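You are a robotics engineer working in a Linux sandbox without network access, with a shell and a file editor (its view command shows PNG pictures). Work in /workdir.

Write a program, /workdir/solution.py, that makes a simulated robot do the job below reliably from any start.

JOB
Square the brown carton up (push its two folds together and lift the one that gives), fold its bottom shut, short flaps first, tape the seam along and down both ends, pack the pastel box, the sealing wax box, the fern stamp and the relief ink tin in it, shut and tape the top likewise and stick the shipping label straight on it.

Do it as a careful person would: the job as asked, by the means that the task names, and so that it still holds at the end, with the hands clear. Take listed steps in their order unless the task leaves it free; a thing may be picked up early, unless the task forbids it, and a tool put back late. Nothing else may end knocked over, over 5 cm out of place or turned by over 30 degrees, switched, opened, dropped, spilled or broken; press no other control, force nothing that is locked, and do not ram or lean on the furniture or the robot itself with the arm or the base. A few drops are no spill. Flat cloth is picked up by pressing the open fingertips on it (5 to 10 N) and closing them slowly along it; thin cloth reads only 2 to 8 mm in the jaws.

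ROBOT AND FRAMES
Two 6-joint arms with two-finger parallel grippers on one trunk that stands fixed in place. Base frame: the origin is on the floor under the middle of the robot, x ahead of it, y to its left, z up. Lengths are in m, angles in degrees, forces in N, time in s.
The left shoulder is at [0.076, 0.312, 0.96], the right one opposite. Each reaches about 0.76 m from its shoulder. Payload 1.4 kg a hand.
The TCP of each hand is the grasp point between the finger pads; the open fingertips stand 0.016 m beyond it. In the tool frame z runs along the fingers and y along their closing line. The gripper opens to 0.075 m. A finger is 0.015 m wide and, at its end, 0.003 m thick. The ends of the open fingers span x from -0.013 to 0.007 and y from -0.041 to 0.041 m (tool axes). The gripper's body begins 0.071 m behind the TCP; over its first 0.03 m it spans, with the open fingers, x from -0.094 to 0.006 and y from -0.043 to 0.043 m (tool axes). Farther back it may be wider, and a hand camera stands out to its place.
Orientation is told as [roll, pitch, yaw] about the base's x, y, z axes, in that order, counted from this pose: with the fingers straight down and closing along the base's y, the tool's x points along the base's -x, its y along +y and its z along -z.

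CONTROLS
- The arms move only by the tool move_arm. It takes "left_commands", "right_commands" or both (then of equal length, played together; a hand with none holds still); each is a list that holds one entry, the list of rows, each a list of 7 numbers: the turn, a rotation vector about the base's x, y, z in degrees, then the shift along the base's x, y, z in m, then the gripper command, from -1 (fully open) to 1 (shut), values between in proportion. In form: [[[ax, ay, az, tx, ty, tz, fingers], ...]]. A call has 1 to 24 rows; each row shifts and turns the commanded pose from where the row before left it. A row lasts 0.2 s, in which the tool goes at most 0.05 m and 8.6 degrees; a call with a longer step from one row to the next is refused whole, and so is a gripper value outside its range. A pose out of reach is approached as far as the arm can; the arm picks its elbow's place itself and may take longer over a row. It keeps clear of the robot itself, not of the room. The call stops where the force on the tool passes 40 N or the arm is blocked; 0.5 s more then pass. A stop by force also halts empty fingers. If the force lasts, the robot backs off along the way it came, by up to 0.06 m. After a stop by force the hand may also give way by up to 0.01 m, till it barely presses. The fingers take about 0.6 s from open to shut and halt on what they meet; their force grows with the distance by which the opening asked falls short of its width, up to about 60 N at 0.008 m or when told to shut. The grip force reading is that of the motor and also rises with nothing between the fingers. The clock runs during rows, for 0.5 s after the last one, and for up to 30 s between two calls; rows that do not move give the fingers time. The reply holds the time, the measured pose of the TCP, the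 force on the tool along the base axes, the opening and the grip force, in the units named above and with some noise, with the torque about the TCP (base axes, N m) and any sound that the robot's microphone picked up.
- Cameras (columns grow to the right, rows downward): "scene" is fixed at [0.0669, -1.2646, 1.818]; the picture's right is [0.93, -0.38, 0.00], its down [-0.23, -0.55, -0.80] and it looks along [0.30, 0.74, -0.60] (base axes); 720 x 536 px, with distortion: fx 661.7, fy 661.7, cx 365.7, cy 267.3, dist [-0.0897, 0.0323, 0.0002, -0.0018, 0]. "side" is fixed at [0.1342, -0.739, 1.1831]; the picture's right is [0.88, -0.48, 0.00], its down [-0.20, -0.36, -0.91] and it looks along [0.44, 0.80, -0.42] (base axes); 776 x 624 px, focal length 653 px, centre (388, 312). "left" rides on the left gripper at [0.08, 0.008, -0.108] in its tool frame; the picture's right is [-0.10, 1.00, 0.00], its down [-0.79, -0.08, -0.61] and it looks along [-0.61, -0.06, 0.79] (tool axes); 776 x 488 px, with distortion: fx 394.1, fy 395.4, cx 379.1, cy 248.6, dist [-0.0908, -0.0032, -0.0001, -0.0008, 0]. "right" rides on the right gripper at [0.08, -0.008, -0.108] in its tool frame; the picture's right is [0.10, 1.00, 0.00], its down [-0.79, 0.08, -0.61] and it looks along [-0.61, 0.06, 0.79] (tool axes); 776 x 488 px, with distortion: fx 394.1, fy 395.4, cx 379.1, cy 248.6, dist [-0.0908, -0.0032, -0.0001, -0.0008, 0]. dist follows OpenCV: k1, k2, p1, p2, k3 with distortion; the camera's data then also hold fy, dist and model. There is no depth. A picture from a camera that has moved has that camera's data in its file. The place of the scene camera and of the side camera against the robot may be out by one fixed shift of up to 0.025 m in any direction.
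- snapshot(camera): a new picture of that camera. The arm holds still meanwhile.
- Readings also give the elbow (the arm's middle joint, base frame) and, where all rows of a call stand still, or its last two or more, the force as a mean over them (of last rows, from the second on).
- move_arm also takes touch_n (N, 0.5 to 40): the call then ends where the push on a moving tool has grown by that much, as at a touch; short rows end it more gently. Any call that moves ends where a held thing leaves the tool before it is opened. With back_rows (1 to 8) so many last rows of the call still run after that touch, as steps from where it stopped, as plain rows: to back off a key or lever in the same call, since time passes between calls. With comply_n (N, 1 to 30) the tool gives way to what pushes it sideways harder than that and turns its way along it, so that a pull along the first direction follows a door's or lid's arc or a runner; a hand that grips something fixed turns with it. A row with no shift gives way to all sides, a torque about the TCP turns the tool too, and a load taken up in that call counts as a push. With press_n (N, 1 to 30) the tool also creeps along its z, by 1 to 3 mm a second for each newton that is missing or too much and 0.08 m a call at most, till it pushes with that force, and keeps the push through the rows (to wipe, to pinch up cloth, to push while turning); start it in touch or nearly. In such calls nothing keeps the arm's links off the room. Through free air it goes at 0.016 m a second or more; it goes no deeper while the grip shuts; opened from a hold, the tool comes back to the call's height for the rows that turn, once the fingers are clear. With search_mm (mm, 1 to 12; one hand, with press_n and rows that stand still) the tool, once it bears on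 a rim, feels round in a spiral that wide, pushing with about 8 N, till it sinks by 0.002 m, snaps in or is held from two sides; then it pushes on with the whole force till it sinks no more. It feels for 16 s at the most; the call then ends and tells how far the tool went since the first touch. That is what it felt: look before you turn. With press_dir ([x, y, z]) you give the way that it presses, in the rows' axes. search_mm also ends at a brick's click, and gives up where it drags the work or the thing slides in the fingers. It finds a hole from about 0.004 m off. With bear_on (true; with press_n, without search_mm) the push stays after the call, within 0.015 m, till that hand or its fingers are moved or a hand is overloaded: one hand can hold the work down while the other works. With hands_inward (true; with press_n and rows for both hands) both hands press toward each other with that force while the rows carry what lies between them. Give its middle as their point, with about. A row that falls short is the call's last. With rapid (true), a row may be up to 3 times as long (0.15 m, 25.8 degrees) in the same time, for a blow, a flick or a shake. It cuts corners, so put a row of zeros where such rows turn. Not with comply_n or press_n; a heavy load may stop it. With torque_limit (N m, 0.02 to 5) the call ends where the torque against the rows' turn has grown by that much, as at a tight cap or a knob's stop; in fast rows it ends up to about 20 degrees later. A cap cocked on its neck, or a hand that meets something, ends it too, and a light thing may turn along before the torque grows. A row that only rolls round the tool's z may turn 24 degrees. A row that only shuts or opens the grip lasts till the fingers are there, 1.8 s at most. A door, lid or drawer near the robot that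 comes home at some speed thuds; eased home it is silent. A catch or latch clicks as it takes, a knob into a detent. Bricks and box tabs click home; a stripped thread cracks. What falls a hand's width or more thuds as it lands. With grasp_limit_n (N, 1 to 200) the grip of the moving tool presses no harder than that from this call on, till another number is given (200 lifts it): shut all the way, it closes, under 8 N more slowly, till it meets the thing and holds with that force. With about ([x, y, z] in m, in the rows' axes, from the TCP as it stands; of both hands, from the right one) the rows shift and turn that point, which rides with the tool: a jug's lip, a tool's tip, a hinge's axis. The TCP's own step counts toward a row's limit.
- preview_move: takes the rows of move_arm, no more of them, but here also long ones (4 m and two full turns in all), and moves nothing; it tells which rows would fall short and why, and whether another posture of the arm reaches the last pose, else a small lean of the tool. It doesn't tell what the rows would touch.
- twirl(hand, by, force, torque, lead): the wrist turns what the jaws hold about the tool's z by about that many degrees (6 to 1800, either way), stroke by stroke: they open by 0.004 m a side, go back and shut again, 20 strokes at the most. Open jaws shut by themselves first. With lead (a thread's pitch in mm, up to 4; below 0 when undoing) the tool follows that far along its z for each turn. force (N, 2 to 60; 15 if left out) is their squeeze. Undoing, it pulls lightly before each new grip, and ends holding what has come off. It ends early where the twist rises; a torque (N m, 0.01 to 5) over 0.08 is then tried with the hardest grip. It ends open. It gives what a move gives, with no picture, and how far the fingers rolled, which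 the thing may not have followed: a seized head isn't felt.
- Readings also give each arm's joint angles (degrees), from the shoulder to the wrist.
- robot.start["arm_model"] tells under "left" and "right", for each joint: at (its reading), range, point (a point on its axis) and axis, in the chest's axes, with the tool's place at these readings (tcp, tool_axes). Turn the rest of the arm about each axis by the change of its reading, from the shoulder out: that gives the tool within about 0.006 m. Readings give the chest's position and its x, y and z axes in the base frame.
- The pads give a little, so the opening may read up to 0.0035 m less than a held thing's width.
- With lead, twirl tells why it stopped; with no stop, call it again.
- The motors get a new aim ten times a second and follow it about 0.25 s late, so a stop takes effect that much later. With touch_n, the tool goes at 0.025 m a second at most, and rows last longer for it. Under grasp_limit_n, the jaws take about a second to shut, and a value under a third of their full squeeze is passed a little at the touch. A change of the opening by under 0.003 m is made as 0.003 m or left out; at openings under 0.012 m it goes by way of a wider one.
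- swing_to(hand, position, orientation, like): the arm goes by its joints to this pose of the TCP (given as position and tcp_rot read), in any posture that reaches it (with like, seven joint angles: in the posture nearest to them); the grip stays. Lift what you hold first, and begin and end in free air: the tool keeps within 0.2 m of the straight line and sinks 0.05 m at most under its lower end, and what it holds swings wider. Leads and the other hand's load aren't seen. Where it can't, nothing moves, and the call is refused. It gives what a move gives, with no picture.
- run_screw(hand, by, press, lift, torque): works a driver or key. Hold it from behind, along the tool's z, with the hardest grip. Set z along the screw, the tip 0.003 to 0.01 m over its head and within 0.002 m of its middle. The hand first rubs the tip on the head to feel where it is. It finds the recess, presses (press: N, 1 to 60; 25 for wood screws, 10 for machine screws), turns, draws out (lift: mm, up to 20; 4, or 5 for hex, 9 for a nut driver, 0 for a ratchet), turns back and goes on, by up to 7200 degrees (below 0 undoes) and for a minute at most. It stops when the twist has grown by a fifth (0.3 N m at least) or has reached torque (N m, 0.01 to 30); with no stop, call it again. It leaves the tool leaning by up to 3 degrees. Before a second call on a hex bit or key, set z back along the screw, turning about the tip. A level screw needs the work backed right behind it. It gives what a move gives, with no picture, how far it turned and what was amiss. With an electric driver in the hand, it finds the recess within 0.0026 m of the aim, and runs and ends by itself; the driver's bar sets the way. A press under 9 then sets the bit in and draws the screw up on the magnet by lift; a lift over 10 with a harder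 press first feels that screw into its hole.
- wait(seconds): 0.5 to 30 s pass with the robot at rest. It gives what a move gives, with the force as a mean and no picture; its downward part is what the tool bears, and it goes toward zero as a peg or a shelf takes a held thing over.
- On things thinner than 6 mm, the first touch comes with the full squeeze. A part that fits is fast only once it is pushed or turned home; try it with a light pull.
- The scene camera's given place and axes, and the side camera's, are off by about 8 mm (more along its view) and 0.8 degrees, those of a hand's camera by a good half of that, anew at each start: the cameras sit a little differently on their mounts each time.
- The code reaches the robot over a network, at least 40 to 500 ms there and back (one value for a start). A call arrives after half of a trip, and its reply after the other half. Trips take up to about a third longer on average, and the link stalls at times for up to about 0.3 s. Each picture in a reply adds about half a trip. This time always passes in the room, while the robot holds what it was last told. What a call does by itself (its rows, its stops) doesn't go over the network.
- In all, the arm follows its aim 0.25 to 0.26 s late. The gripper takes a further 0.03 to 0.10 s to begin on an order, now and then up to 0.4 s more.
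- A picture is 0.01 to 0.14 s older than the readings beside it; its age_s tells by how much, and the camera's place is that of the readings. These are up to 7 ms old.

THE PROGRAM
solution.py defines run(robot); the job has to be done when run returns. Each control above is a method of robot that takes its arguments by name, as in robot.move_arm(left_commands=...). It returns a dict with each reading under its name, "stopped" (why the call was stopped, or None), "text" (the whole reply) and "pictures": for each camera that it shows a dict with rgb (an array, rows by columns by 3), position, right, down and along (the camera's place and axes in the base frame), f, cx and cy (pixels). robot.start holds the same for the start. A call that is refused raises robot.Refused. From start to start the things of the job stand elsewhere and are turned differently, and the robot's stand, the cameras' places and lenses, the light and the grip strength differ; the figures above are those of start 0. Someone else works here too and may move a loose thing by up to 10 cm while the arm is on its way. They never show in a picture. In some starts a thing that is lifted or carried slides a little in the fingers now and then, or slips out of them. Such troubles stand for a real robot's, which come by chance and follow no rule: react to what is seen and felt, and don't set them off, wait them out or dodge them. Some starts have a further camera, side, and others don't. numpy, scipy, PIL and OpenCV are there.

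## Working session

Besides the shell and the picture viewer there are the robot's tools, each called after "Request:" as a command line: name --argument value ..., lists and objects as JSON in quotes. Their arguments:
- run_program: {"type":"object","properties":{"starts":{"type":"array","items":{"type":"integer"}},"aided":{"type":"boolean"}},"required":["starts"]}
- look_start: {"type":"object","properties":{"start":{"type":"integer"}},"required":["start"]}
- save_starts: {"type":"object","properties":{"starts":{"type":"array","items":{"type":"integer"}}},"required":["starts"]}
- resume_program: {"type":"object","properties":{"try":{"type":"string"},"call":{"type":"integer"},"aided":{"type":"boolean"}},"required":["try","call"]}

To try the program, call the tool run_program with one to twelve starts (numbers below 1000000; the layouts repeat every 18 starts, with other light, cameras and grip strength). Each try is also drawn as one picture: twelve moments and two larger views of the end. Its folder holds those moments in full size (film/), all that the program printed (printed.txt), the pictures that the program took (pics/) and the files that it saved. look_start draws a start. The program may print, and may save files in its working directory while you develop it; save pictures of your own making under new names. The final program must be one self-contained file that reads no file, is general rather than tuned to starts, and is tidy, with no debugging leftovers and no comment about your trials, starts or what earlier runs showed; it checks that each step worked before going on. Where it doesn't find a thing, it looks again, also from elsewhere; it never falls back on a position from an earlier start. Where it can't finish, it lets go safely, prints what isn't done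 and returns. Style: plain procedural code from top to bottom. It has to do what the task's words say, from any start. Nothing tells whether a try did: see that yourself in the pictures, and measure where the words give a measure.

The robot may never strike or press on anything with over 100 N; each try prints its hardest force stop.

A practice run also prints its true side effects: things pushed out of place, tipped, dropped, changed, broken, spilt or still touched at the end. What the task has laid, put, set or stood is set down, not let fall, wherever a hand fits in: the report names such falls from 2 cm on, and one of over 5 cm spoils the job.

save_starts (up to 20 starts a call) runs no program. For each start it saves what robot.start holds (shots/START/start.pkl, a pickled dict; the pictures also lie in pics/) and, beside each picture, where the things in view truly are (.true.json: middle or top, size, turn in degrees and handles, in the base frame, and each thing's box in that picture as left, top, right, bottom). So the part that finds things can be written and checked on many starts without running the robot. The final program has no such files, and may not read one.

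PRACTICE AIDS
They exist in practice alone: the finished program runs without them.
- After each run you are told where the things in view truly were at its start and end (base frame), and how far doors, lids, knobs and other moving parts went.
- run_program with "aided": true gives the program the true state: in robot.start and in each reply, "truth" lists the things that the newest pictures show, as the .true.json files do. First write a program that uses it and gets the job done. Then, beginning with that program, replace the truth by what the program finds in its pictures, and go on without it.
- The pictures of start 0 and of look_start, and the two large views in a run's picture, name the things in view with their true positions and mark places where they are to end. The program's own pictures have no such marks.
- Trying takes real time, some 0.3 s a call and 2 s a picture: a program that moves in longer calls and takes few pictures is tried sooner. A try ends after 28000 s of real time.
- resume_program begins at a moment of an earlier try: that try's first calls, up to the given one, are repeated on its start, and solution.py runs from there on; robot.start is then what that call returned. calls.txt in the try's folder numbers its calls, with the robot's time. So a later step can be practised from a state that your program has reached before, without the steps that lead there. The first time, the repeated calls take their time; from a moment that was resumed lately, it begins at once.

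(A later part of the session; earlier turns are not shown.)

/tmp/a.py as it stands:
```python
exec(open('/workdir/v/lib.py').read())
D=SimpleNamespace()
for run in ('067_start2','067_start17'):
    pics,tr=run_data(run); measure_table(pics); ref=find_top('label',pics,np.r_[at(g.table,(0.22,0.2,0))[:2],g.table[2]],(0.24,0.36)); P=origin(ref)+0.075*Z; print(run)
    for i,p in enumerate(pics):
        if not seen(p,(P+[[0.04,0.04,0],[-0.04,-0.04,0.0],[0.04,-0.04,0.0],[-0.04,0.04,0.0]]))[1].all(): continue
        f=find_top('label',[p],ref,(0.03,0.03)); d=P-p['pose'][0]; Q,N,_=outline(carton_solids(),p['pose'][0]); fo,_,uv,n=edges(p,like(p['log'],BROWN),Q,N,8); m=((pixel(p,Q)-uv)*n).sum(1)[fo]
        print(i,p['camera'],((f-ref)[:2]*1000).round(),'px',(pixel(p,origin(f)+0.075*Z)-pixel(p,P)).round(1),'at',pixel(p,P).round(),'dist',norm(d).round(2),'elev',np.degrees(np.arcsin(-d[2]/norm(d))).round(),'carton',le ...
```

```bash
cd /workdir && ls && wc -l p/*.py && cat dev/mk && cat x/a.py x/all.py && cat dev/lg
```

```text
__pycache__
dev
p
pics
runs
shots
solution.py
start0
v
view
x
  441 p/1_motion.py
  341 p/2_vision.py
  263 p/3_finding.py
  136 p/4_goods.py
  393 p/5_carton.py
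  230 p/6_tape.py
   83 p/7_pack.py
   85 p/8_run.py
   99 p/9_dev.py
 2071 total
#!/bin/bash
# dev/mk [extra file]: dev build; dev/mk final: final build
cd /workdir
if [ "$1" = final ]; then cat p/[1-8]_*.py > solution.py; else cat p/[1-8]_*.py p/9_dev.py ${1:+x/$1.py} > solution.py; fi
python3 -m py_compile solution.py
steps(*STEPS)
D.last=6
steps(*STEPS)
#!/bin/bash
# dev/lg RUN_START [from-pattern] [width]
f=$(ls -d /workdir/runs/*$1 | tail -1)/log.txt
if [ -n "$2" ]; then awk -v p="$2" '$0~p{f=1} f' $f; else cat $f; fi | grep -v "   shot" | cut -c1-${3:-190}
```

```bash
cd /workdir && cat p/1_motion.py p/2_vision.py
```

```text
"""Makes up a carton, packs it, tapes it shut and labels it, with two soft arms.

Lengths are in m, angles in degrees, forces in N.  A pose is (position, rotation matrix) and may carry a
third entry, the force that the hand is to exert.  A spot is (x, y, yaw) on the table.  Most helpers take
stacks of their arguments too, so that many candidates can be rated at once.
"""
import itertools
from functools import partial
from types import SimpleNamespace

import cv2
import numpy as np
from scipy.optimize import least_squares
from scipy.spatial.transform import Rotation

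X, Y, Z = np.eye(3)
ZERO = np.zeros(3)
TABLE = 0.72
SIDE = {"left": 1, "right": -1}
OTHER = {"left": "right", "right": "left"}
g = SimpleNamespace()  # the robot, its last reply and all that is known of the scene


class Trouble(Exception):
    """A step did not work."""


# ---------------------------------------------------------------- geometry

SKEW = np.array([np.cross(np.eye(3), axis).ravel() for axis in np.eye(3)])
DOWN = np.diag([-1.0, 1.0, -1.0])


def sind(a):
    return np.sin(np.radians(a))


def cosd(a):
    return np.cos(np.radians(a))


def wrap(a, period=360):
    return (a + period / 2) % period - period / 2


def vector(x, y, z):
    return np.stack(np.broadcast_arrays(x, y, z), -1).astype(float)


def norm(v):
    return np.linalg.norm(v, axis=-1)


def unit(v):
    return v / norm(v)[..., None]


def azimuth(v):
    return np.degrees(np.arctan2(v[..., 1], v[..., 0]))


def rot(v):
    """Rotation matrix of a rotation vector."""
    v = np.radians(v)
    a, k = norm(v)[..., None, None] / np.pi, (v @ SKEW).reshape(v.shape[:-1] + (3, 3))
    return np.eye(3) + np.sinc(a) * k + 0.5 * np.sinc(a / 2) ** 2 * k @ k


def about(axis, angle):
    return rot(np.multiply.outer(angle, axis))


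def rotvec(R):
    return Rotation.from_matrix(R).as_rotvec(degrees=True)


def apply(R, v):
    return (R @ np.asarray(v, float)[..., None])[..., 0]


def axes(z, y):
    z = unit(z)
    y = unit(y - z * (y * z).sum(-1)[..., None])
    return np.stack([np.cross(y, z), y, z], -1)


def leaning(heading, lean, roll=0):
    """The tool pointing toward a heading, leaning from the vertical; roll 0 has the camera underneath."""
    return about(Z, heading) @ about(-Y, lean) @ DOWN @ about(-Z, roll)


def with_point(P, R, point=(0, 0, 0.016), push=ZERO):
    """The pose that brings a point of the tool, as a rule the fingertips, to P."""
    return P - apply(R, point), R, push


def origin(spot):
    return np.asarray(spot) * [1, 1, 0] + TABLE * Z


def place(spot, pose):
    """A pose given in the frame of a spot, in the base frame."""
    T = about(Z, np.asarray(spot)[..., 2])
    p, R = origin(spot) + apply(T, pose[0]), T @ pose[1]
    shape = np.broadcast_shapes(p.shape[:-1], R.shape[:-2])
    push = apply(T, pose[2] if len(pose) > 2 else ZERO)
    return np.broadcast_to(p, shape + (3,)), np.broadcast_to(R, shape + (3, 3)), push


def raised(pose, height):
    return pose[0] + height * Z, pose[1]


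def at(spot, point):
    return origin(spot) + apply(about(Z, np.asarray(spot)[..., 2]), point)


def beside(spot, x, y, turn=0):
    """A spot given in the frame of another."""
    return at(spot, vector(x, y, 0)) * [1, 1, 0] + vector(0, 0, np.asarray(spot)[..., 2] + turn)


def within(spot, P):
    return (P - origin(spot)) @ about(Z, spot[2])


def block(spot, middle, half):
    """A solid, (middle, axes, half sizes), that stands square in the frame of a spot."""
    return at(spot, middle), about(Z, spot[2]), np.array(half)


def distance(P, solids):
    """Signed distance of points from the nearest solid."""
    best = np.full(P.shape[:-1], 1.0)
    for middle, R, half in solids:
        d = np.abs((P - middle) @ R) - half
        best = np.minimum(best, norm(np.maximum(d, 0)) + np.minimum(d.max(-1), 0))
    return best


# ---------------------------------------------------------------- the arms

LOW = np.array([-148, -88, 44, -88, 2, -118.0])
HIGH = np.array([173, 118, 175, 88, 178, 118.0])
STIFFNESS = np.array([80, 80, 80, 10, 10, 10.0])  # N m per radian
FRICTION = np.array([0.25, 0.85, 0.5, 0.62, 0.52, 0.4])  # how far each joint trails its aim
LIFTS = [(0, 0, 0), (7, 0, 0), (14, 0, 0), (24, 0, 0), (0, 12, 0), (0, 0, 25), (14, 14, 0), (14, 0, 30), (0, 25, 25),
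         (38, 0, 0), (25, 25, 15)]  # turns of shoulder, elbow and wrist that raise the hand
EMPTY = (0, ZERO, 0.014 * Z)  # a hand's load: weight, centre of gravity, working point
FINGER_BALLS = np.array([(0, 0.001, 0.011, 0.006), (-0.004, 0.002, -0.004, 0.009), (-0.012, 0.002, -0.025, 0.016),
                         (-0.035, 0, -0.05, 0.024)])  # x, y from the pad, z, radius
HAND_BALLS = np.array([
    (-0.07, 0, -0.065, 0.03), (-0.02, 0.02, -0.08, 0.03), (-0.02, -0.02, -0.08, 0.03), (-0.068, 0.02, -0.085, 0.03),
    (-0.068, -0.02, -0.085, 0.03), (-0.044, 0, -0.125, 0.035), (-0.044, 0, -0.166, 0.04),
    (0.03, 0, -0.118, 0.015), (0.085, 0.012, -0.113, 0.022), (0.085, -0.012, -0.113, 0.022)])
TRUNK = [(np.array([0.02, 0, 0.86]), np.eye(3), np.array([0.142, 0.42, 0.034])),
         (np.array([-0.02, 0, 1.0]), np.eye(3), np.array([0.06, 0.06, 0.6]))]


def shoulder(hand):
    return np.array([0.06, 0.3 * SIDE[hand], 0.96])


def inverse(hand, p, R):
    """Joint angles of the ideal arm for a pose."""
    s, z = -SIDE[hand], R[..., 2]
    wrist = p - 0.1664 * z - 0.044 * R[..., 0] - shoulder(hand)
    out = unit(wrist * [1, 1, 0])
    swing = np.arcsin(np.clip(out[..., 0] * z[..., 1] - out[..., 1] * z[..., 0], -1, 1))
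    pitch = np.arctan2(-z[..., 2], (z * out).sum(-1))
    under = -np.sin(pitch)[..., None] * out - np.cos(pitch)[..., None] * Z
    roll = np.arctan2(-(R[..., 1] * under).sum(-1), (R[..., 0] * under).sum(-1))
    r = norm(wrist[..., :2]) - 0.074 * np.cos(pitch) - 0.02
    h = wrist[..., 2] + 0.074 * np.sin(pitch)
    upper, fore = 0.264, np.hypot(0.245, 0.06)
    bend = np.arccos(np.clip((r * r + h * h - upper ** 2 - fore ** 2) / (2 * upper * fore), -1, 1))
    q2 = np.arctan2(r, h) - np.arctan2(fore * np.sin(bend), upper + fore * np.cos(bend))
    q3 = bend + np.arctan2(0.06, 0.245)
    q = [s * np.radians(azimuth(out)), q2, q3, pitch - q2 - q3 + np.pi / 2, np.pi / 2 - s * swing, s * roll]
    return np.degrees(np.stack(q, -1))


def forward(hand, q):
    """Pose of the ideal arm's tool, and the place and the axis of each joint."""
    s = -SIDE[hand]
    spins = np.array([s * Z, Y, Y, Y, -s * Z, s * X])
    links = [(0.02, 0, 0), (0, 0, 0.264), (0.245, 0, 0.06), (0.074, 0, 0), ZERO, (0.1664, 0, -0.044)]
    turns = rot(spins * (q - [0, 0, 90, 0, 90, 0])[..., None])
    p, R, places, pins = shoulder(hand) + 0 * q[..., :3], np.eye(3), [], []
    for i in range(6):
        R = R @ turns[..., i, :, :]
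        places.append(p)
        pins.append(R @ spins[i])
        p = p + R @ links[i]
    return p, R @ np.c_[-Z, Y, X], np.stack(places, -2), np.stack(pins, -2)


def joint_error(arm, q, weight=0):
    """True less read joint angles: fixed offsets, and the give of three joints under the arm's weight."""
    slope = q[..., 1] + q[..., 2] - 90
    wrist = (1.3 + 0.24 * weight) * cosd(slope + q[..., 3])
    elbow = wrist + (20 + weight) * (0.245 * cosd(slope) + 0.06 * sind(slope))
    upper = elbow + (32 + weight) * 0.264 * sind(q[..., 1])
    return arm["offset"] + np.stack([upper - 8, elbow - 5, wrist], -1) * arm["give"] @ np.eye(6)[1:4]


def joints_for(hand, p, R, *_):
    """What the joints read when the tool is truly at a pose."""
    arm = g.arm[hand]
    q = inverse(hand, p - arm["shift"], R)
    return q - joint_error(arm, q - arm["offset"], g.load[hand][0])


def pose_of(hand, q):
    """The tool's true pose when the joints read q."""
    p, R, _, _ = forward(hand, q + joint_error(g.arm[hand], q, g.load[hand][0]))
    return p + g.arm[hand]["shift"], R


def slack(q):
    """Degrees left to the nearest joint limit."""
    return np.minimum((q - LOW) * [1, 1, 0.7, 1, 1, 1], HIGH - q).min(-1)


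def ease(hand, pose):
    return slack(joints_for(hand, *pose))


def read_pose(hand):
    R = Rotation.from_euler("xyz", g.reply[hand + "_tcp_rot"], degrees=True).as_matrix()
    return np.array(g.reply[hand + "_position"]), R @ DOWN


def joints(hand):
    return inverse(hand, *read_pose(hand))


def measured(hand):
    return pose_of(hand, joints(hand))


def point_of(hand, point=(0, 0, 0.016)):
    p, R = measured(hand)
    return p + R @ point


def opening(hand):
    return g.reply[hand + "_grip_width"]


def lever(hand, q, point):
    """Joint torques per newton of force at a point of the tool."""
    p, R, places, pins = forward(hand, q)
    return np.cross(pins, p + R @ point - places)


def force(hand):
    """The force that the hand exerts at its working point, reckoned from how far the joints give."""
    q = joints(hand)
    weight, middle, point = g.load[hand]
    give = np.radians(inverse(hand, *g.command[hand]) - q - 0.7 * FRICTION * g.way[hand])
    torque = give * STIFFNESS - weight * lever(hand, q, middle)[:, 2]
    trust = 1 / (FRICTION * STIFFNESS)
    return np.linalg.lstsq(lever(hand, q, point) * trust[:, None], torque * trust, rcond=None)[0]


def balls(hand, pose, width=None):
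    """The arm, the fingers, the hand and what it carries as balls: their middles and their radii."""
    p, R, shift = pose[0], pose[1], g.arm[hand]["shift"]
    finger = FINGER_BALLS + [0, (g.jaws[hand] if width is None else width) / 2, 0, 0]
    held = np.vstack([finger, finger * [1, -1, 1, 1], HAND_BALLS, g.carried[hand]])
    places = forward(hand, inverse(hand, p - shift, R))[2] + shift
    share = np.maximum(0, 1 - np.abs(np.linspace(1, 3, 11)[:, None] - np.arange(6)))
    middles = [share @ places, p[..., None, :] + held[:, :3] @ np.swapaxes(R, -1, -2)]
    return np.concatenate(middles, -2), np.r_[np.full(11, 0.045), held[:, 3]]


def apart(a, b):
    return (norm(a[0][..., :, None, :] - b[0][..., None, :, :]) - a[1][:, None] - b[1]).min((-1, -2))


def clearance(hand, pose, solids, other=None, touched=(), width=None):
    """Least gap between an arm and the solids, the trunk, itself and the balls of the other arm.

    The fingers may meet the touched solids, and the rest may come close to them.
    """
    P, r = balls(hand, pose, width)
    gaps = [(distance(P, solids) - r).min(-1),
            np.delete(distance(P, touched) - r, np.s_[11:19], -1).min(-1) + 0.008,
            (distance(P, TRUNK) - r - np.clip(0.06 - 1.5 * r, -0.005, 0.013))[..., 5:].min(-1),
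            apart((P[..., :5, :], r[:5]), (P[..., 19:, :], r[19:])) - 0.015]
    return np.min(gaps + ([] if other is None else [apart((P, r), other)]), 0)


def rate(moments, solids, touched=(), width=None):
    """How well moments, each with a pose for one hand or both, suit the arms: up to 10, under 0 not at all."""
    score = 10
    for moment in moments:
        for hand, pose in moment.items():
            other = balls("right", moment["right"], width) if hand == "left" and "right" in moment else None
            gap = clearance(hand, pose, solids, other, touched, width)
            score = np.minimum(score, np.minimum(ease(hand, pose) - 2, 500 * (gap - 0.002)))
    return score


def options(*ranges):
    """All combinations of values, as one array for each range."""
    return np.array(list(itertools.product(*ranges)), float).T


# ---------------------------------------------------------------- moving

def aim(hand, p, R, push):
    """The command under which the soft arm comes to a pose and pushes there with a force."""
    q = joints_for(hand, p, R)
    weight, middle, point = g.load[hand]
    g.way[hand] = np.clip(g.way[hand] + (q - g.q[hand]) / 0.12, -1, 1)
    g.trim[hand] = g.trim[hand] * np.exp(-np.abs(q - g.q[hand]).max() / 15)
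    g.q[hand] = q
    torque = weight * lever(hand, q, middle)[:, 2] + lever(hand, q, point) @ push
    q = q + np.degrees(torque / STIFFNESS) + g.trim[hand] + FRICTION * g.way[hand]
    return forward(hand, np.clip(q, LOW + [1, 1, -6, 1, 1, 1], HIGH - 1))[:2]


def send(commands, **options):
    """Plays lists of commanded poses, one list a hand."""
    rows = {hand: [] for hand in commands}
    for poses in zip(*commands.values()):
        steps = [np.r_[rotvec(R @ g.command[hand][1].T), p - g.command[hand][0]]
                 for hand, (p, R) in zip(commands, poses)]
        parts = 1 + int(max(max(norm(step[:3]) / 8.4, norm(step[3:]) / 0.048) for step in steps))
        for hand, step, pose in zip(commands, steps, poses):
            rows[hand] += [[*map(float, step / parts), float(1 - g.jaws[hand] / 0.0375)]] * parts
            g.command[hand] = pose
    for i in range(0, len(rows[hand]), 24):
        g.reply = g.robot.move_arm(**{hand + "_commands": [rows[hand][i:i + 24]] for hand in rows}, **options)
        if g.reply["stopped"]:
            for hand in rows:
                g.command[hand], g.want[hand] = read_pose(hand), (*measured(hand), ZERO)
            raise Trouble("an arm was stopped: " + str(g.reply["stopped"]))
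        astray = [hand for hand in rows if hand + " hand out of reach" in g.reply["text"]]
        if astray:
            for hand in astray:
                rejoin(hand)
            raise Trouble("an arm fell short of its way")


def go(left=None, right=None, step=0.04, turn=7.0, rows=1, by_joints=False, jaws=None, **options):
    """Moves one hand or both through a pose or a list of poses, with the jaws at the given openings."""
    paths = {hand: path if isinstance(path, list) else [path]
             for hand, path in (("left", left), ("right", right)) if path is not None}
    for hand in jaws or {}:
        paths.setdefault(hand, [g.want[hand]] * max(map(len, paths.values()), default=1))
    if min(ease(hand, pose) for hand in paths for pose in paths[hand]) < -6:
        raise Trouble("a pose is out of reach")
    g.jaws.update(jaws or {})
    commands = {hand: [] for hand in paths}
    for goals in zip(*paths.values()):
        legs = [(hand, g.want[hand], (*goal, ZERO)[:3]) for hand, goal in zip(paths, goals)]
        count = max(max(norm(rotvec(b[1] @ a[1].T)) / turn, norm(b[0] - a[0]) / step) for _, a, b in legs)
        count = max(rows, int(np.ceil(count - 1e-6)))
        for hand, a, b in legs:
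            spin, qa, qb = rotvec(b[1] @ a[1].T), joints_for(hand, *a), joints_for(hand, *b)
            for s in np.arange(1, count + 1) / count:
                straight = a[0] + s * (b[0] - a[0]), rot(s * spin) @ a[1]
                pose = pose_of(hand, qa + s * (qb - qa)) if by_joints else straight
                commands[hand].append(aim(hand, *pose, a[2] + s * (b[2] - a[2])))
            g.want[hand] = b
    send(commands, **options)


def settle(*hands, within=0.002):
    """Trims the aim of hands in free air till they are where they should be."""
    for _ in range(3):
        off = [hand for hand in hands if norm(measured(hand)[0] - g.want[hand][0]) > within]
        if not off:
            return
        for hand in off:
            error = g.q[hand] - joints(hand)
< truncated lines 380-489 >
...nts all over the carton."""
    steps = options(np.linspace(-1, 1, 6), (-1, 1), [0]).T
    return np.vstack([middle + steps * half @ R.T for middle, R, half in carton_solids(**changes)])


TABLE_TOP = [block(ZERO, (0.5, 0, -0.5), (1, 1.5, 0.5))]


def surroundings(but=()):
    """All that stands on the table besides the carton, as solids."""
    solids = [block(ZERO, (0.5, 0, 0.04), (1, 1.5, 0.04))]
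    if g.feeder is not None:
        solids = [block(g.feeder, (0.045, 0, 0.037), (0.06, 0.058, 0.037)),
                  block(g.feeder, (-0.03, 0, 0.075), (0.015, 0.03, 0.002))] * ("feeder" not in but)
    if g.board is not None:
        tilt = about(Z, g.board[2]) @ about(Y, 30)
        solids.append((origin(g.board) + tilt @ [0.05, 0, 0.15], tilt, np.array([0.05, 1, 0.165])))
    if g.gun is not None and "gun" not in but:
        roll = beside(g.gun, *HUB[:2])
        solids += [block(roll + turn * Z, 0.029 * Z, (0.052, 0.021, 0.029)) for turn in range(0, 180, 45)]
        solids += [block(g.gun, (0.065, 0, 0.023), (0.065, 0.012, 0.023)),
                   block(g.gun, (0.27, -0.008, 0.03), (0.038, 0.037, 0.03))]
    for name, spot in g.goods.items():
        if name not in but:
            solids.append(block(spot, GOODS[name] * Z / 2, np.array(GOODS[name]) / 2))
    return solids


def everything():
    return TABLE_TOP + surroundings() + carton_solids()


# ---------------------------------------------------------------- seeing

def camera_pose(picture, arm=None, error=None):
    """Where a picture was truly taken from: the camera's place, and its right, down and along as columns."""
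    hand, (place_told, axes_told) = picture["hand"], picture["told"]
    if hand is None:
        error = g.scene_error if error is None else error
        return place_told + error[:3], rot(error[3:]) @ axes_told
    arm, q = arm or g.arm[hand], picture["q"]
    p, R, _, _ = forward(hand, q + joint_error(arm, q, picture["weight"]) - 0.1 * picture["way"])
    return p + arm["shift"] + R @ (place_told + arm["mount"][:3]), R @ rot(arm["mount"][3:]) @ axes_told


def pixel(picture, P, pose=None):
    eye, R = pose or picture["pose"]
    d = (P - eye) @ R
    return picture["centre"] + picture["f"] * d[..., :2] / np.maximum(d[..., 2:], 0.01)


def sample(image, uv):
    grid = uv.reshape(-1, uv.shape[-2], 2).astype(np.float32)
    rows = [cv2.remap(image, grid[i:i + 30000], None, cv2.INTER_LINEAR) for i in range(0, len(grid), 30000)]
    return np.concatenate(rows).reshape(uv.shape[:-1] + image.shape[2:])


def finger_solid(width, side):
    """Corners of a finger's hull in the tool frame."""
    return np.array([(x, side * (width / 2 + y), z) for x, y, z in (
        (0.009, -0.002, 0.018), (-0.013, -0.002, 0.018), (0.009, 0.006, 0.018), (-0.013, 0.006, 0.018),
        (0.009, -0.002, -0.06), (0.009, 0.03, -0.055), (-0.094, -0.002, -0.06), (-0.094, 0.024, -0.06))])


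def develop(raw, camera):
    """A picture without distortion, in logarithms, with a mask of what the robot itself leaves open.

    A camera's colour cast is taken from the blue table in its first picture.
    """
    hand = camera if camera in SIDE else None
    f = raw["f"] * (0.92 if hand else 1)
    lens = np.array([[raw["f"], 0, raw["cx"]], [0, raw.get("fy", raw["f"]), raw["cy"]], [0, 0, 1.0]])
    ideal = np.array([[f, 0, raw["cx"]], [0, f, raw["cy"]], [0, 0, 1.0]])
    rgb = cv2.undistort(np.maximum(raw["rgb"], 1), lens, np.array(raw.get("dist", [0] * 5), float), None, ideal)
    told = np.array(raw["position"], float), np.c_[raw["right"], raw["down"], raw["along"]]
    picture = {"camera": camera, "hand": hand, "f": f, "centre": ideal[:2, 2], "told": told,
               "log": cv2.GaussianBlur(np.log(rgb.astype(np.float32) + 10), (0, 0), 0.7)}
    hidden = cv2.dilate((rgb.max(2) == 0).astype(np.uint8), np.ones((9, 9)))
    if hand:
        p, R = read_pose(hand)
        picture.update(told=((told[0] - p) @ R, R.T @ told[1]), q=joints(hand), way=g.way[hand],
                       weight=g.load[hand][0], width=opening(hand))
        rail = options((-0.094, 0.009), (-0.06, 0.06), (-0.066, -0.09)).T
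        for corners in (finger_solid(opening(hand), 1), finger_solid(opening(hand), -1), rail):
            uv = pixel(picture, corners, picture["told"])
            cv2.fillConvexPoly(hidden, cv2.convexHull(uv.astype(np.int32)), 1)
    picture["pose"] = camera_pose(picture)
    rows, columns = np.indices(hidden.shape)[:, ::8, ::8]
    rays = np.c_[(np.c_[columns.ravel(), rows.ravel()] - picture["centre"]) / f, np.ones(rows.size)]
    trunk = crosses(picture["pose"][0], picture["pose"][0] + rays @ picture["pose"][1].T, TRUNK).reshape(rows.shape)
    hidden |= cv2.resize(trunk.astype(np.uint8), hidden.shape[::-1])
    for mask, part, arms in (("bare", np.s_[:29], set(SIDE) - {hand}), ("open", np.s_[29:], SIDE)):
        for arm in arms:
            P, radii = (values[part] for values in balls(arm, measured(arm)))
            depths = (P - picture["pose"][0]) @ picture["pose"][1][:, 2]
            for uv, depth, radius in zip(pixel(picture, P[None])[0], depths, radii):
                if depth > 0.06:
                    cv2.circle(hidden, (int(uv[0]), int(uv[1])), int(f * (radius + 0.008) / depth), 1, -1)
        picture[mask] = 1 - hidden.astype(np.float32)
    if camera not in g.cast:
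        colour, visible = seen(picture, grid(np.array([0.48, -0.1, 0]), (0.25, 0.45), 0.005))
        colour = colour[visible & (colour[..., 2] > 4.2)]
        blueness = colour[:, 2] - colour[:, 0]
        g.cast[camera] = np.median(colour[blueness > np.percentile(blueness, 70)], 0) - BLUE
    picture["log"] -= g.cast[camera].astype(np.float32)
    return picture


def shoot(camera):
    g.reply = {**g.reply, **g.robot.snapshot(camera=camera)}
    return develop(g.reply["pictures"][camera], camera)


def grid(spot, half, cell, height=0):
    """Points of a level raster around a spot; rows run along its x, columns along its y."""
    x, y = (np.arange(-round(h / cell), round(h / cell) + 1) * cell for h in half)
    return at(spot, np.stack(np.broadcast_arrays(x[:, None], y, height), -1))


def seen(picture, P):
    """Colour at points, and whether they are in sight."""
    uv = pixel(picture, P)
    return sample(picture["log"], uv), sample(picture["open"], uv) > 0.9


def mosaic(pictures, P):
    """Median colour at points over the pictures that show them."""
    colours, visible = map(np.array, zip(*(seen(picture, P) for picture in pictures)))
    colours, count = np.sort(np.where(visible[..., None], colours, 9), 0), visible.sum(0)[None, ..., None]
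    middle = np.take_along_axis(colours, np.maximum(count - 1, 0) // 2, 0) + np.take_along_axis(colours, count // 2, 0)
    return np.where(count > 0, middle / 2, UNSEEN)[0].astype(np.float32)


def tint(colour):
    return np.stack([colour[..., 0] - colour[..., 1], colour[..., 1] - colour[..., 2]], -1)


def like(colour, model, spread=(0.13, 0.22), darker=0.7):
    """How much colours look like a model colour that may lie in shade, from 0 to 1."""
    shade = np.minimum(colour.mean(-1) - model.mean() + darker, 0) / 0.4
    return np.exp(-(((tint(colour) - tint(model)) / spread) ** 2).sum(-1) - shade ** 2).astype(np.float32)


def is_blue(colour):
    return (colour[..., 2] - colour[..., 0] > 0.22) & (colour[..., 1] > colour[..., 0] + 0.05) & (colour[..., 2] > 4.3)


def redness(colour):
    return np.clip((colour[..., 0] - colour[..., 1] - 0.45) / 0.25, 0, 1) * (colour[..., 1] - colour[..., 2] < 0.35)


def crosses(eye, P, solids):
    """Whether the lines of sight through points meet a solid."""
    met = np.zeros(len(P), bool)
    for middle, R, half in solids:
        start, ray = (eye - middle) @ R, (P - eye) @ R + 1e-12
        a, b = (-half - start) / ray, (half - start) / ray
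        met |= np.maximum(np.minimum(a, b).max(1), 0) < np.maximum(a, b).min(1)
    return met


def outline(solids, eye, step=0.008):
    """Points on the solids' outline as seen from an eye: places, outward normals, numbers of their solids."""
    found = []
    for number, (middle, R, half) in enumerate(solids):
        view = (eye - middle) @ R
        for k, a, b in itertools.product(range(3), (1, -1), (1, -1)):
            i, j = (k + 1) % 3, (k + 2) % 3
            if (a * view[i] > half[i]) != (b * view[j] > half[j]) and half[k] > step / 2:
                edge = a * half[i] * R[:, i] + b * half[j] * R[:, j]
                normal = unit(np.cross(R[:, k], middle + edge - eye))
                for t in np.linspace(-half[k], half[k], int(2 * half[k] / step) + 2)[1:-1]:
                    found.append(np.r_[middle + edge + t * R[:, k], normal * np.sign(normal @ edge), number])
    P, N, numbers = np.split(np.array(found), (3, 6), 1)
    outer = ~np.any([crosses(eye, P + d * N, solids) for d in (0.0005, 0.005, 0.009)], 0)
    return P[outer], N[outer], numbers[outer, 0].astype(int)


def flatten(picture, P, N):
    """Outline points and their normals in the picture."""
    uv = pixel(picture, P)
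    n = unit((pixel(picture, P + 0.001 * np.cross(N, P - picture["pose"][0])) - uv)[:, ::-1] * [1, -1] + 1e-9)
    return uv, n * np.sign(((pixel(picture, P + 0.001 * N) - uv) * n).sum(1))[:, None]


def edges(picture, inside, P, N, reach):
    """Seeks each outline point's edge along its normal: (found, in sight, pixels, normals).

    inside tells for each pixel how much it looks like the thing.
    """
    uv, n = flatten(picture, P, N)
    t = np.arange(-reach - 5, reach + 5.1, 0.5)
    line, aside = uv[:, None] + t[:, None] * n[:, None], n[:, None, ::-1] * [1, -1]
    colour = np.mean([sample(picture["log"], line + s * aside) for s in (-1.5, 0, 1.5)], 0)
    own, free = sample(inside, line), sample(picture["open"], line)
    change = colour[:, 12:-8] - colour[:, 8:-12]
    contrast = norm(tint(change)) + 0.25 * np.abs(change.mean(2))
    score = contrast * np.maximum(own[:, 2:-18], own[:, 5:-15]) * (1 - 0.8 * own[:, 18:-2])
    score *= np.minimum(free[:, :-20], free[:, 20:]) * np.exp(-(t[10:-10] / (1.5 * reach)) ** 2)
    peak = score.argmax(1)
    near = contrast * (np.abs(np.arange(score.shape[1]) - peak[:, None]) <= 4)
    weight = np.maximum(near - near.max(1, keepdims=True) / 2, 0) + 1e-9
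    found = (score.max(1) > 0.03) & (peak > 0) & (peak < score.shape[1] - 1)
    in_sight = free[:, len(t) // 2 - 10:len(t) // 2 + 11].min(1) > 0.9
    return found, in_sight, uv + (weight @ t[10:-10] / weight.sum(1))[:, None] * n, n


def agreement(picture, inside, P, N, width=0.006):
    """How well outlines part what looks like a thing from what does not."""
    soft = cv2.GaussianBlur(inside, (0, 0), 2)
    inner, outer = pixel(picture, P - width * N), pixel(picture, P + width * N)
    free = sample(picture["open"], inner) * sample(picture["open"], outer)
    return ((sample(soft, inner) - sample(soft, outer)) * free).sum(-1)


def fit(pictures, insides, solids, model, count, reaches):
    """Fits the outline of the solids that model(x) gives to the pictures, beginning with the given solids.

    x has count numbers, each in units of its usual spread.  Returns x and, for each picture, how many
    points of the outline were in sight and how many of them lie on an edge.
    """
    x = np.zeros(count)
    for reach in reaches:
        matches = []
        for picture, inside in zip(pictures, insides):
            P, N, numbers = outline(solids, picture["pose"][0])
            found, in_sight, uv, n = edges(picture, inside, P, N, reach)
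            middles, frames, _ = map(np.array, zip(*solids))
            local = apply(np.swapaxes(frames[numbers], 1, 2), P - middles[numbers])
            matches.append((numbers[found], local[found], uv[found], n[found], (found | in_sight).sum()))

        def misses(x):
            middles, frames, _ = map(np.array, zip(*model(x)))
            return [((pixel(picture, middles[k] + apply(frames[k], local)) - uv) * n).sum(1)
                    for picture, (k, local, uv, n, _) in zip(pictures, matches)]

        def cost(x):
            miss = np.concatenate(misses(x)) * 4 / reach
            return np.r_[0.4 * np.sign(miss) * np.sqrt(np.log1p(miss ** 2)), x]

        x = least_squares(cost, x, max_nfev=12, ftol=1e-3).x
        on_edge, solids = [(np.abs(miss) < 2).sum() for miss in misses(x)], model(x)
    return x, np.array([match[-1] for match in matches]), np.array(on_edge)


def viewpoints(hand, points, near, far):
    """Safe poses from which a hand's camera looks at points: poses, joints and the share of points in sight."""
    heading, lean, roll, away = np.random.default_rng(0).uniform((-150, 0, -115, near), (150, 58, 115, far),
                                                                 (3000, 4)).T
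    sight = leaning(heading, lean, roll)
    eye, R = points.mean(0) - away[:, None] * sight[..., 2], sight @ about(Y, 23.5)
    p = eye - R @ [0.08, 0, -0.108]
    q = joints_for(hand, p, R)
    good = np.flatnonzero(slack(q) > 9)
    other = balls(OTHER[hand], g.want[OTHER[hand]])
    good = good[clearance(hand, (p[good], R[good]), everything(), other) > 0.04]
    up, aside, depth = np.moveaxis((points - eye[good, None]) @ R[good] @ about(Y, -37.5), -1, 0)
    up, aside = up / depth, np.abs(aside / depth)
    shown = (up < 0.6) & ((up > 0.1) & (aside < 0.9) | (up > -0.35) & (aside < 0.19))
    return p[good], R[good], q[good], shown.mean(1)


def look(hand, points, count=1, near=0.3, far=0.52):
    """Pictures of points: one from the best posture near by, the others from postures as unlike as can be."""
    p, R, q, share = viewpoints(hand, points, near, far)
    if len(q) < 4 * count:
        return []
    good = np.flatnonzero(share >= min(0.6, np.sort(share)[-4 * count]))
    steep = -(R @ [-0.4, 0, 0.92])[:, 2]
    chosen = [np.argmax(share + 0.6 * steep - 0.002 * norm(q - g.q[hand]))]
    while len(chosen) < count:
        unlike = norm((q[good, None] - q[chosen]) * [1, 1, 1, 1, 1.2, 0.5]).min(1)
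        chosen.append(good[(unlike * share[good]).argmax()])
    pictures = []
    while chosen:
        i = chosen.pop(np.abs(q[chosen] - g.q[hand]).max(1).argmin())
        travel(**{hand: (p[i], R[i])})
        pictures.append(shoot(hand))
    return pictures


def park(*hands):
    """Draws hands back toward their shoulders, out of the scene camera's way."""
    eye = np.array(g.robot.start["pictures"]["scene"]["position"])
    sight = eye + np.linspace(0.3, 1, 30)[:, None] * ([0.44, -0.08, 0.8] - eye)
    goals = {}
    for hand in hands:
        heading = SIDE[hand] * np.arange(0, 71, 10.0)
        p, R = shoulder(hand) + apply(about(Z, heading), [0.23, 0, 0.03]), leaning(heading, 10)
        gap = norm(balls(hand, (p, R))[0][:, :, None] - sight).min((1, 2))
        gap = np.minimum(np.minimum(gap, 0.3), 8 * clearance(hand, (p, R), everything()))
        best = np.argmax(gap - 0.0005 * np.abs(heading))
        goals[hand] = p[best], R[best]
    travel(**goals, jaws=dict.fromkeys(hands, 0.075))
```

```bash
cd /workdir && sed -n 372,441p p/1_motion.py; sed -n 1,52p p/2_vision.py
```

```text
def settle(*hands, within=0.002):
    """Trims the aim of hands in free air till they are where they should be."""
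    for _ in range(3):
        off = [hand for hand in hands if norm(measured(hand)[0] - g.want[hand][0]) > within]
        if not off:
            return
        for hand in off:
            error = g.q[hand] - joints(hand)
            large = np.abs(error) > 0.1
            g.trim[hand] = g.trim[hand] + large * np.where(error * g.way[hand] > 0, error, error / 2)
            g.way[hand] = np.where(large, np.sign(error), g.way[hand])
        go(**{hand: g.want[hand] for hand in off})


def rejoin(hand):
    """After a row has fallen short, the commanded pose is unknown: this sets it to where the hand is."""
    g.command[hand] = p, R = read_pose(hand)
    g.want[hand] = (*measured(hand), ZERO)
    angles = Rotation.from_matrix(R @ DOWN).as_euler("xyz", degrees=True)
    g.reply = g.robot.swing_to(hand=hand, position=p.tolist(), orientation=angles.tolist(),
                               like=list(g.reply[hand + "_joint angles"]))


def route(hand, goal, solids, other):
    """The safest way by the joints to a pose: (gap that it lacks, poses on the way)."""
    ends = joints_for(hand, *g.want[hand]), joints_for(hand, *goal)
    times = np.r_[np.linspace(0, 1, 7), np.linspace(1, 2, 24), np.linspace(2, 3, 7)]
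    for count in (1, 4, len(LIFTS)):
        lifts = np.array(list(itertools.product(LIFTS[:count], repeat=2)))
        corners = np.repeat([np.repeat(ends, 2, 0)], len(lifts), 0)
        corners[:, 1:3, 1:4] = np.maximum(corners[:, 1:3, 1:4] - lifts, LOW[1:4] + 3)
        p, R = pose_of(hand, np.maximum(0, 1 - np.abs(times[:, None] - np.arange(4))) @ corners)
        gap = clearance(hand, (p, R), solids, other)
        need = np.minimum(gap[0, 0] + 0.15 * norm(p - p[0, 0]), gap[0, -1] + 0.15 * norm(p - p[0, -1])) - 0.004
        lack = np.maximum(np.minimum(need, 0.035) - gap, 0).max(1)
        best = np.argmin(lack + 1e-5 * lifts.sum((1, 2)))
        if lack[best] < 0.001:
            break
    return lack[best], [pose_of(hand, q) for q in corners[best, 1:3]] + [goal]


def travel(jaws=None, **goals):
    """Takes hands to poses through free air, over all that stands on the table, one after the other."""
    solids = everything()
    plans = []
    for order in itertools.permutations(goals):
        poses, ways = dict(g.want), []
        for hand in order:
            ways.append((hand, *route(hand, goals[hand], solids, balls(OTHER[hand], poses[OTHER[hand]]))))
            poses[hand] = goals[hand]
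        plans.append(ways)
    for hand, _, path in min(plans, key=lambda ways: max(way[1] for way in ways)):
        if norm(path[0][0] - g.want[hand][0]) > 0.002:
            go(**{hand: path[:1]}, by_joints=True)
        go(**{hand: path[1:]}, by_joints=True, jaws={hand: (jaws or g.jaws).get(hand, g.jaws[hand])})


def begin(robot):
    g.robot, g.reply = robot, robot.start
    g.arm = {hand: {"offset": np.zeros(6), "give": np.array([0.1, 0.15, 0.15]), "shift": ZERO,
                    "mount": np.zeros(6)} for hand in SIDE}
    g.load, g.carried = dict.fromkeys(SIDE, EMPTY), dict.fromkeys(SIDE, np.zeros((0, 4)))
    g.command = {hand: read_pose(hand) for hand in SIDE}
    g.want = {hand: (*measured(hand), ZERO) for hand in SIDE}
    g.q, g.jaws = {hand: joints(hand) for hand in SIDE}, dict.fromkeys(SIDE, 0.075)
    g.way, g.trim = dict.fromkeys(SIDE, np.zeros(6)), dict.fromkeys(SIDE, np.zeros(6))
    g.scene_error, g.cast = np.zeros(6), {}
    g.table = g.board = g.carton = g.gun = g.grip = g.feeder = None
    g.goods = {}


# ---------------------------------------------------------------- the things

LONG, SHORT, CARD = 0.105, 0.07, 0.0035  # half the carton's length and width between creases; its card
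LONG_CREASE, SHORT_CREASE, FLAP = 0.0507, 0.0467, 0.0712  # creases from the carton's middle; flap length
TUBE, BODY = LONG_CREASE + FLAP, 0.0535  # half the carton's height with flaps out, and with flaps shut
BLUE, BROWN = np.array([4.39, 4.6, 4.81]), np.array([5.06, 4.86, 4.54])  # table and card, as log RGB
UNSEEN = BLUE - 0.55
GOODS = {"relief ink tin": (0.05, 0.05, 0.035), "pastel box": (0.085, 0.048, 0.022),
         "sealing wax box": (0.075, 0.036, 0.02), "fern stamp": (0.056, 0.044, 0.024)}
LABEL = (0.09, 0.06, 0.075)  # its length, its width, and its height on the feeder
HUB, ROLLER = np.array([0.19, 0.025, 0]), np.array([0.295, -0.032, 0])  # from the end of the gun's handle
GUN_HEIGHT = 0.029  # of its middle, where it lies


def carton_level(carton):
    """Height of the carton's middle."""
    return CARD + SHORT * sind(carton["square"]) if carton["lying"] else BODY if carton["foot"] else TUBE


def carton_solids(**changes):
    """Walls and flaps of the carton.  Its spot is under its middle, with y along the long walls.

    It stands on its foot end or lies with that end toward the spot's x.  "square" is the angle between its
    walls and "foot" that of the flaps at the foot end; "flaps" has those of the other end: the near and the
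    far long flap, the right and the left short one.
    """
    if g.carton is None:
        return []
    carton = {**g.carton, **changes}
    slant = np.array([cosd(carton["square"]), 0, sind(carton["square"])])
    across, solids = np.cross(slant, Y), []
    walls = (-SHORT * slant, X, -Z), (SHORT * slant, -X, Z), (LONG * X, slant, -across), (-LONG * X, -slant, across)
    sizes = [(LONG, LONG_CREASE)] * 2 + [(SHORT, SHORT_CREASE)] * 2
    for (centre, along, out), (length, crease), flap_angle in zip(walls, sizes, carton["flaps"]):
        centre = centre + CARD / 2 * out
        solids.append((centre, np.c_[along, Y, out], (length, crease, CARD / 2)))
        for way, angle in ((-Y, flap_angle), (Y, carton["foot"])):
            flap = way * cosd(angle) - out * sind(angle)
            solids.append((centre + crease * way + FLAP / 2 * flap, np.c_[along, flap, np.cross(along, flap)],
                           (length - CARD, FLAP / 2, CARD / 2)))
    middle = at(carton["spot"], carton_level(carton) * Z)
    R = about(Z, carton["spot"][2]) @ (np.c_[-Y, X, Z] if carton["lying"] else np.c_[-Y, -Z, X])
    return [(middle + R @ centre, R @ frame, np.array(half)) for centre, frame, half in solids]


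def carton_points(**changes):
    """Points all over the carton."""
    steps = options(np.linspace(-1, 1, 6), (-1, 1), [0]).T
    return np.vstack([middle + steps * half @ R.T for middle, R, half in carton_solids(**changes)])
```

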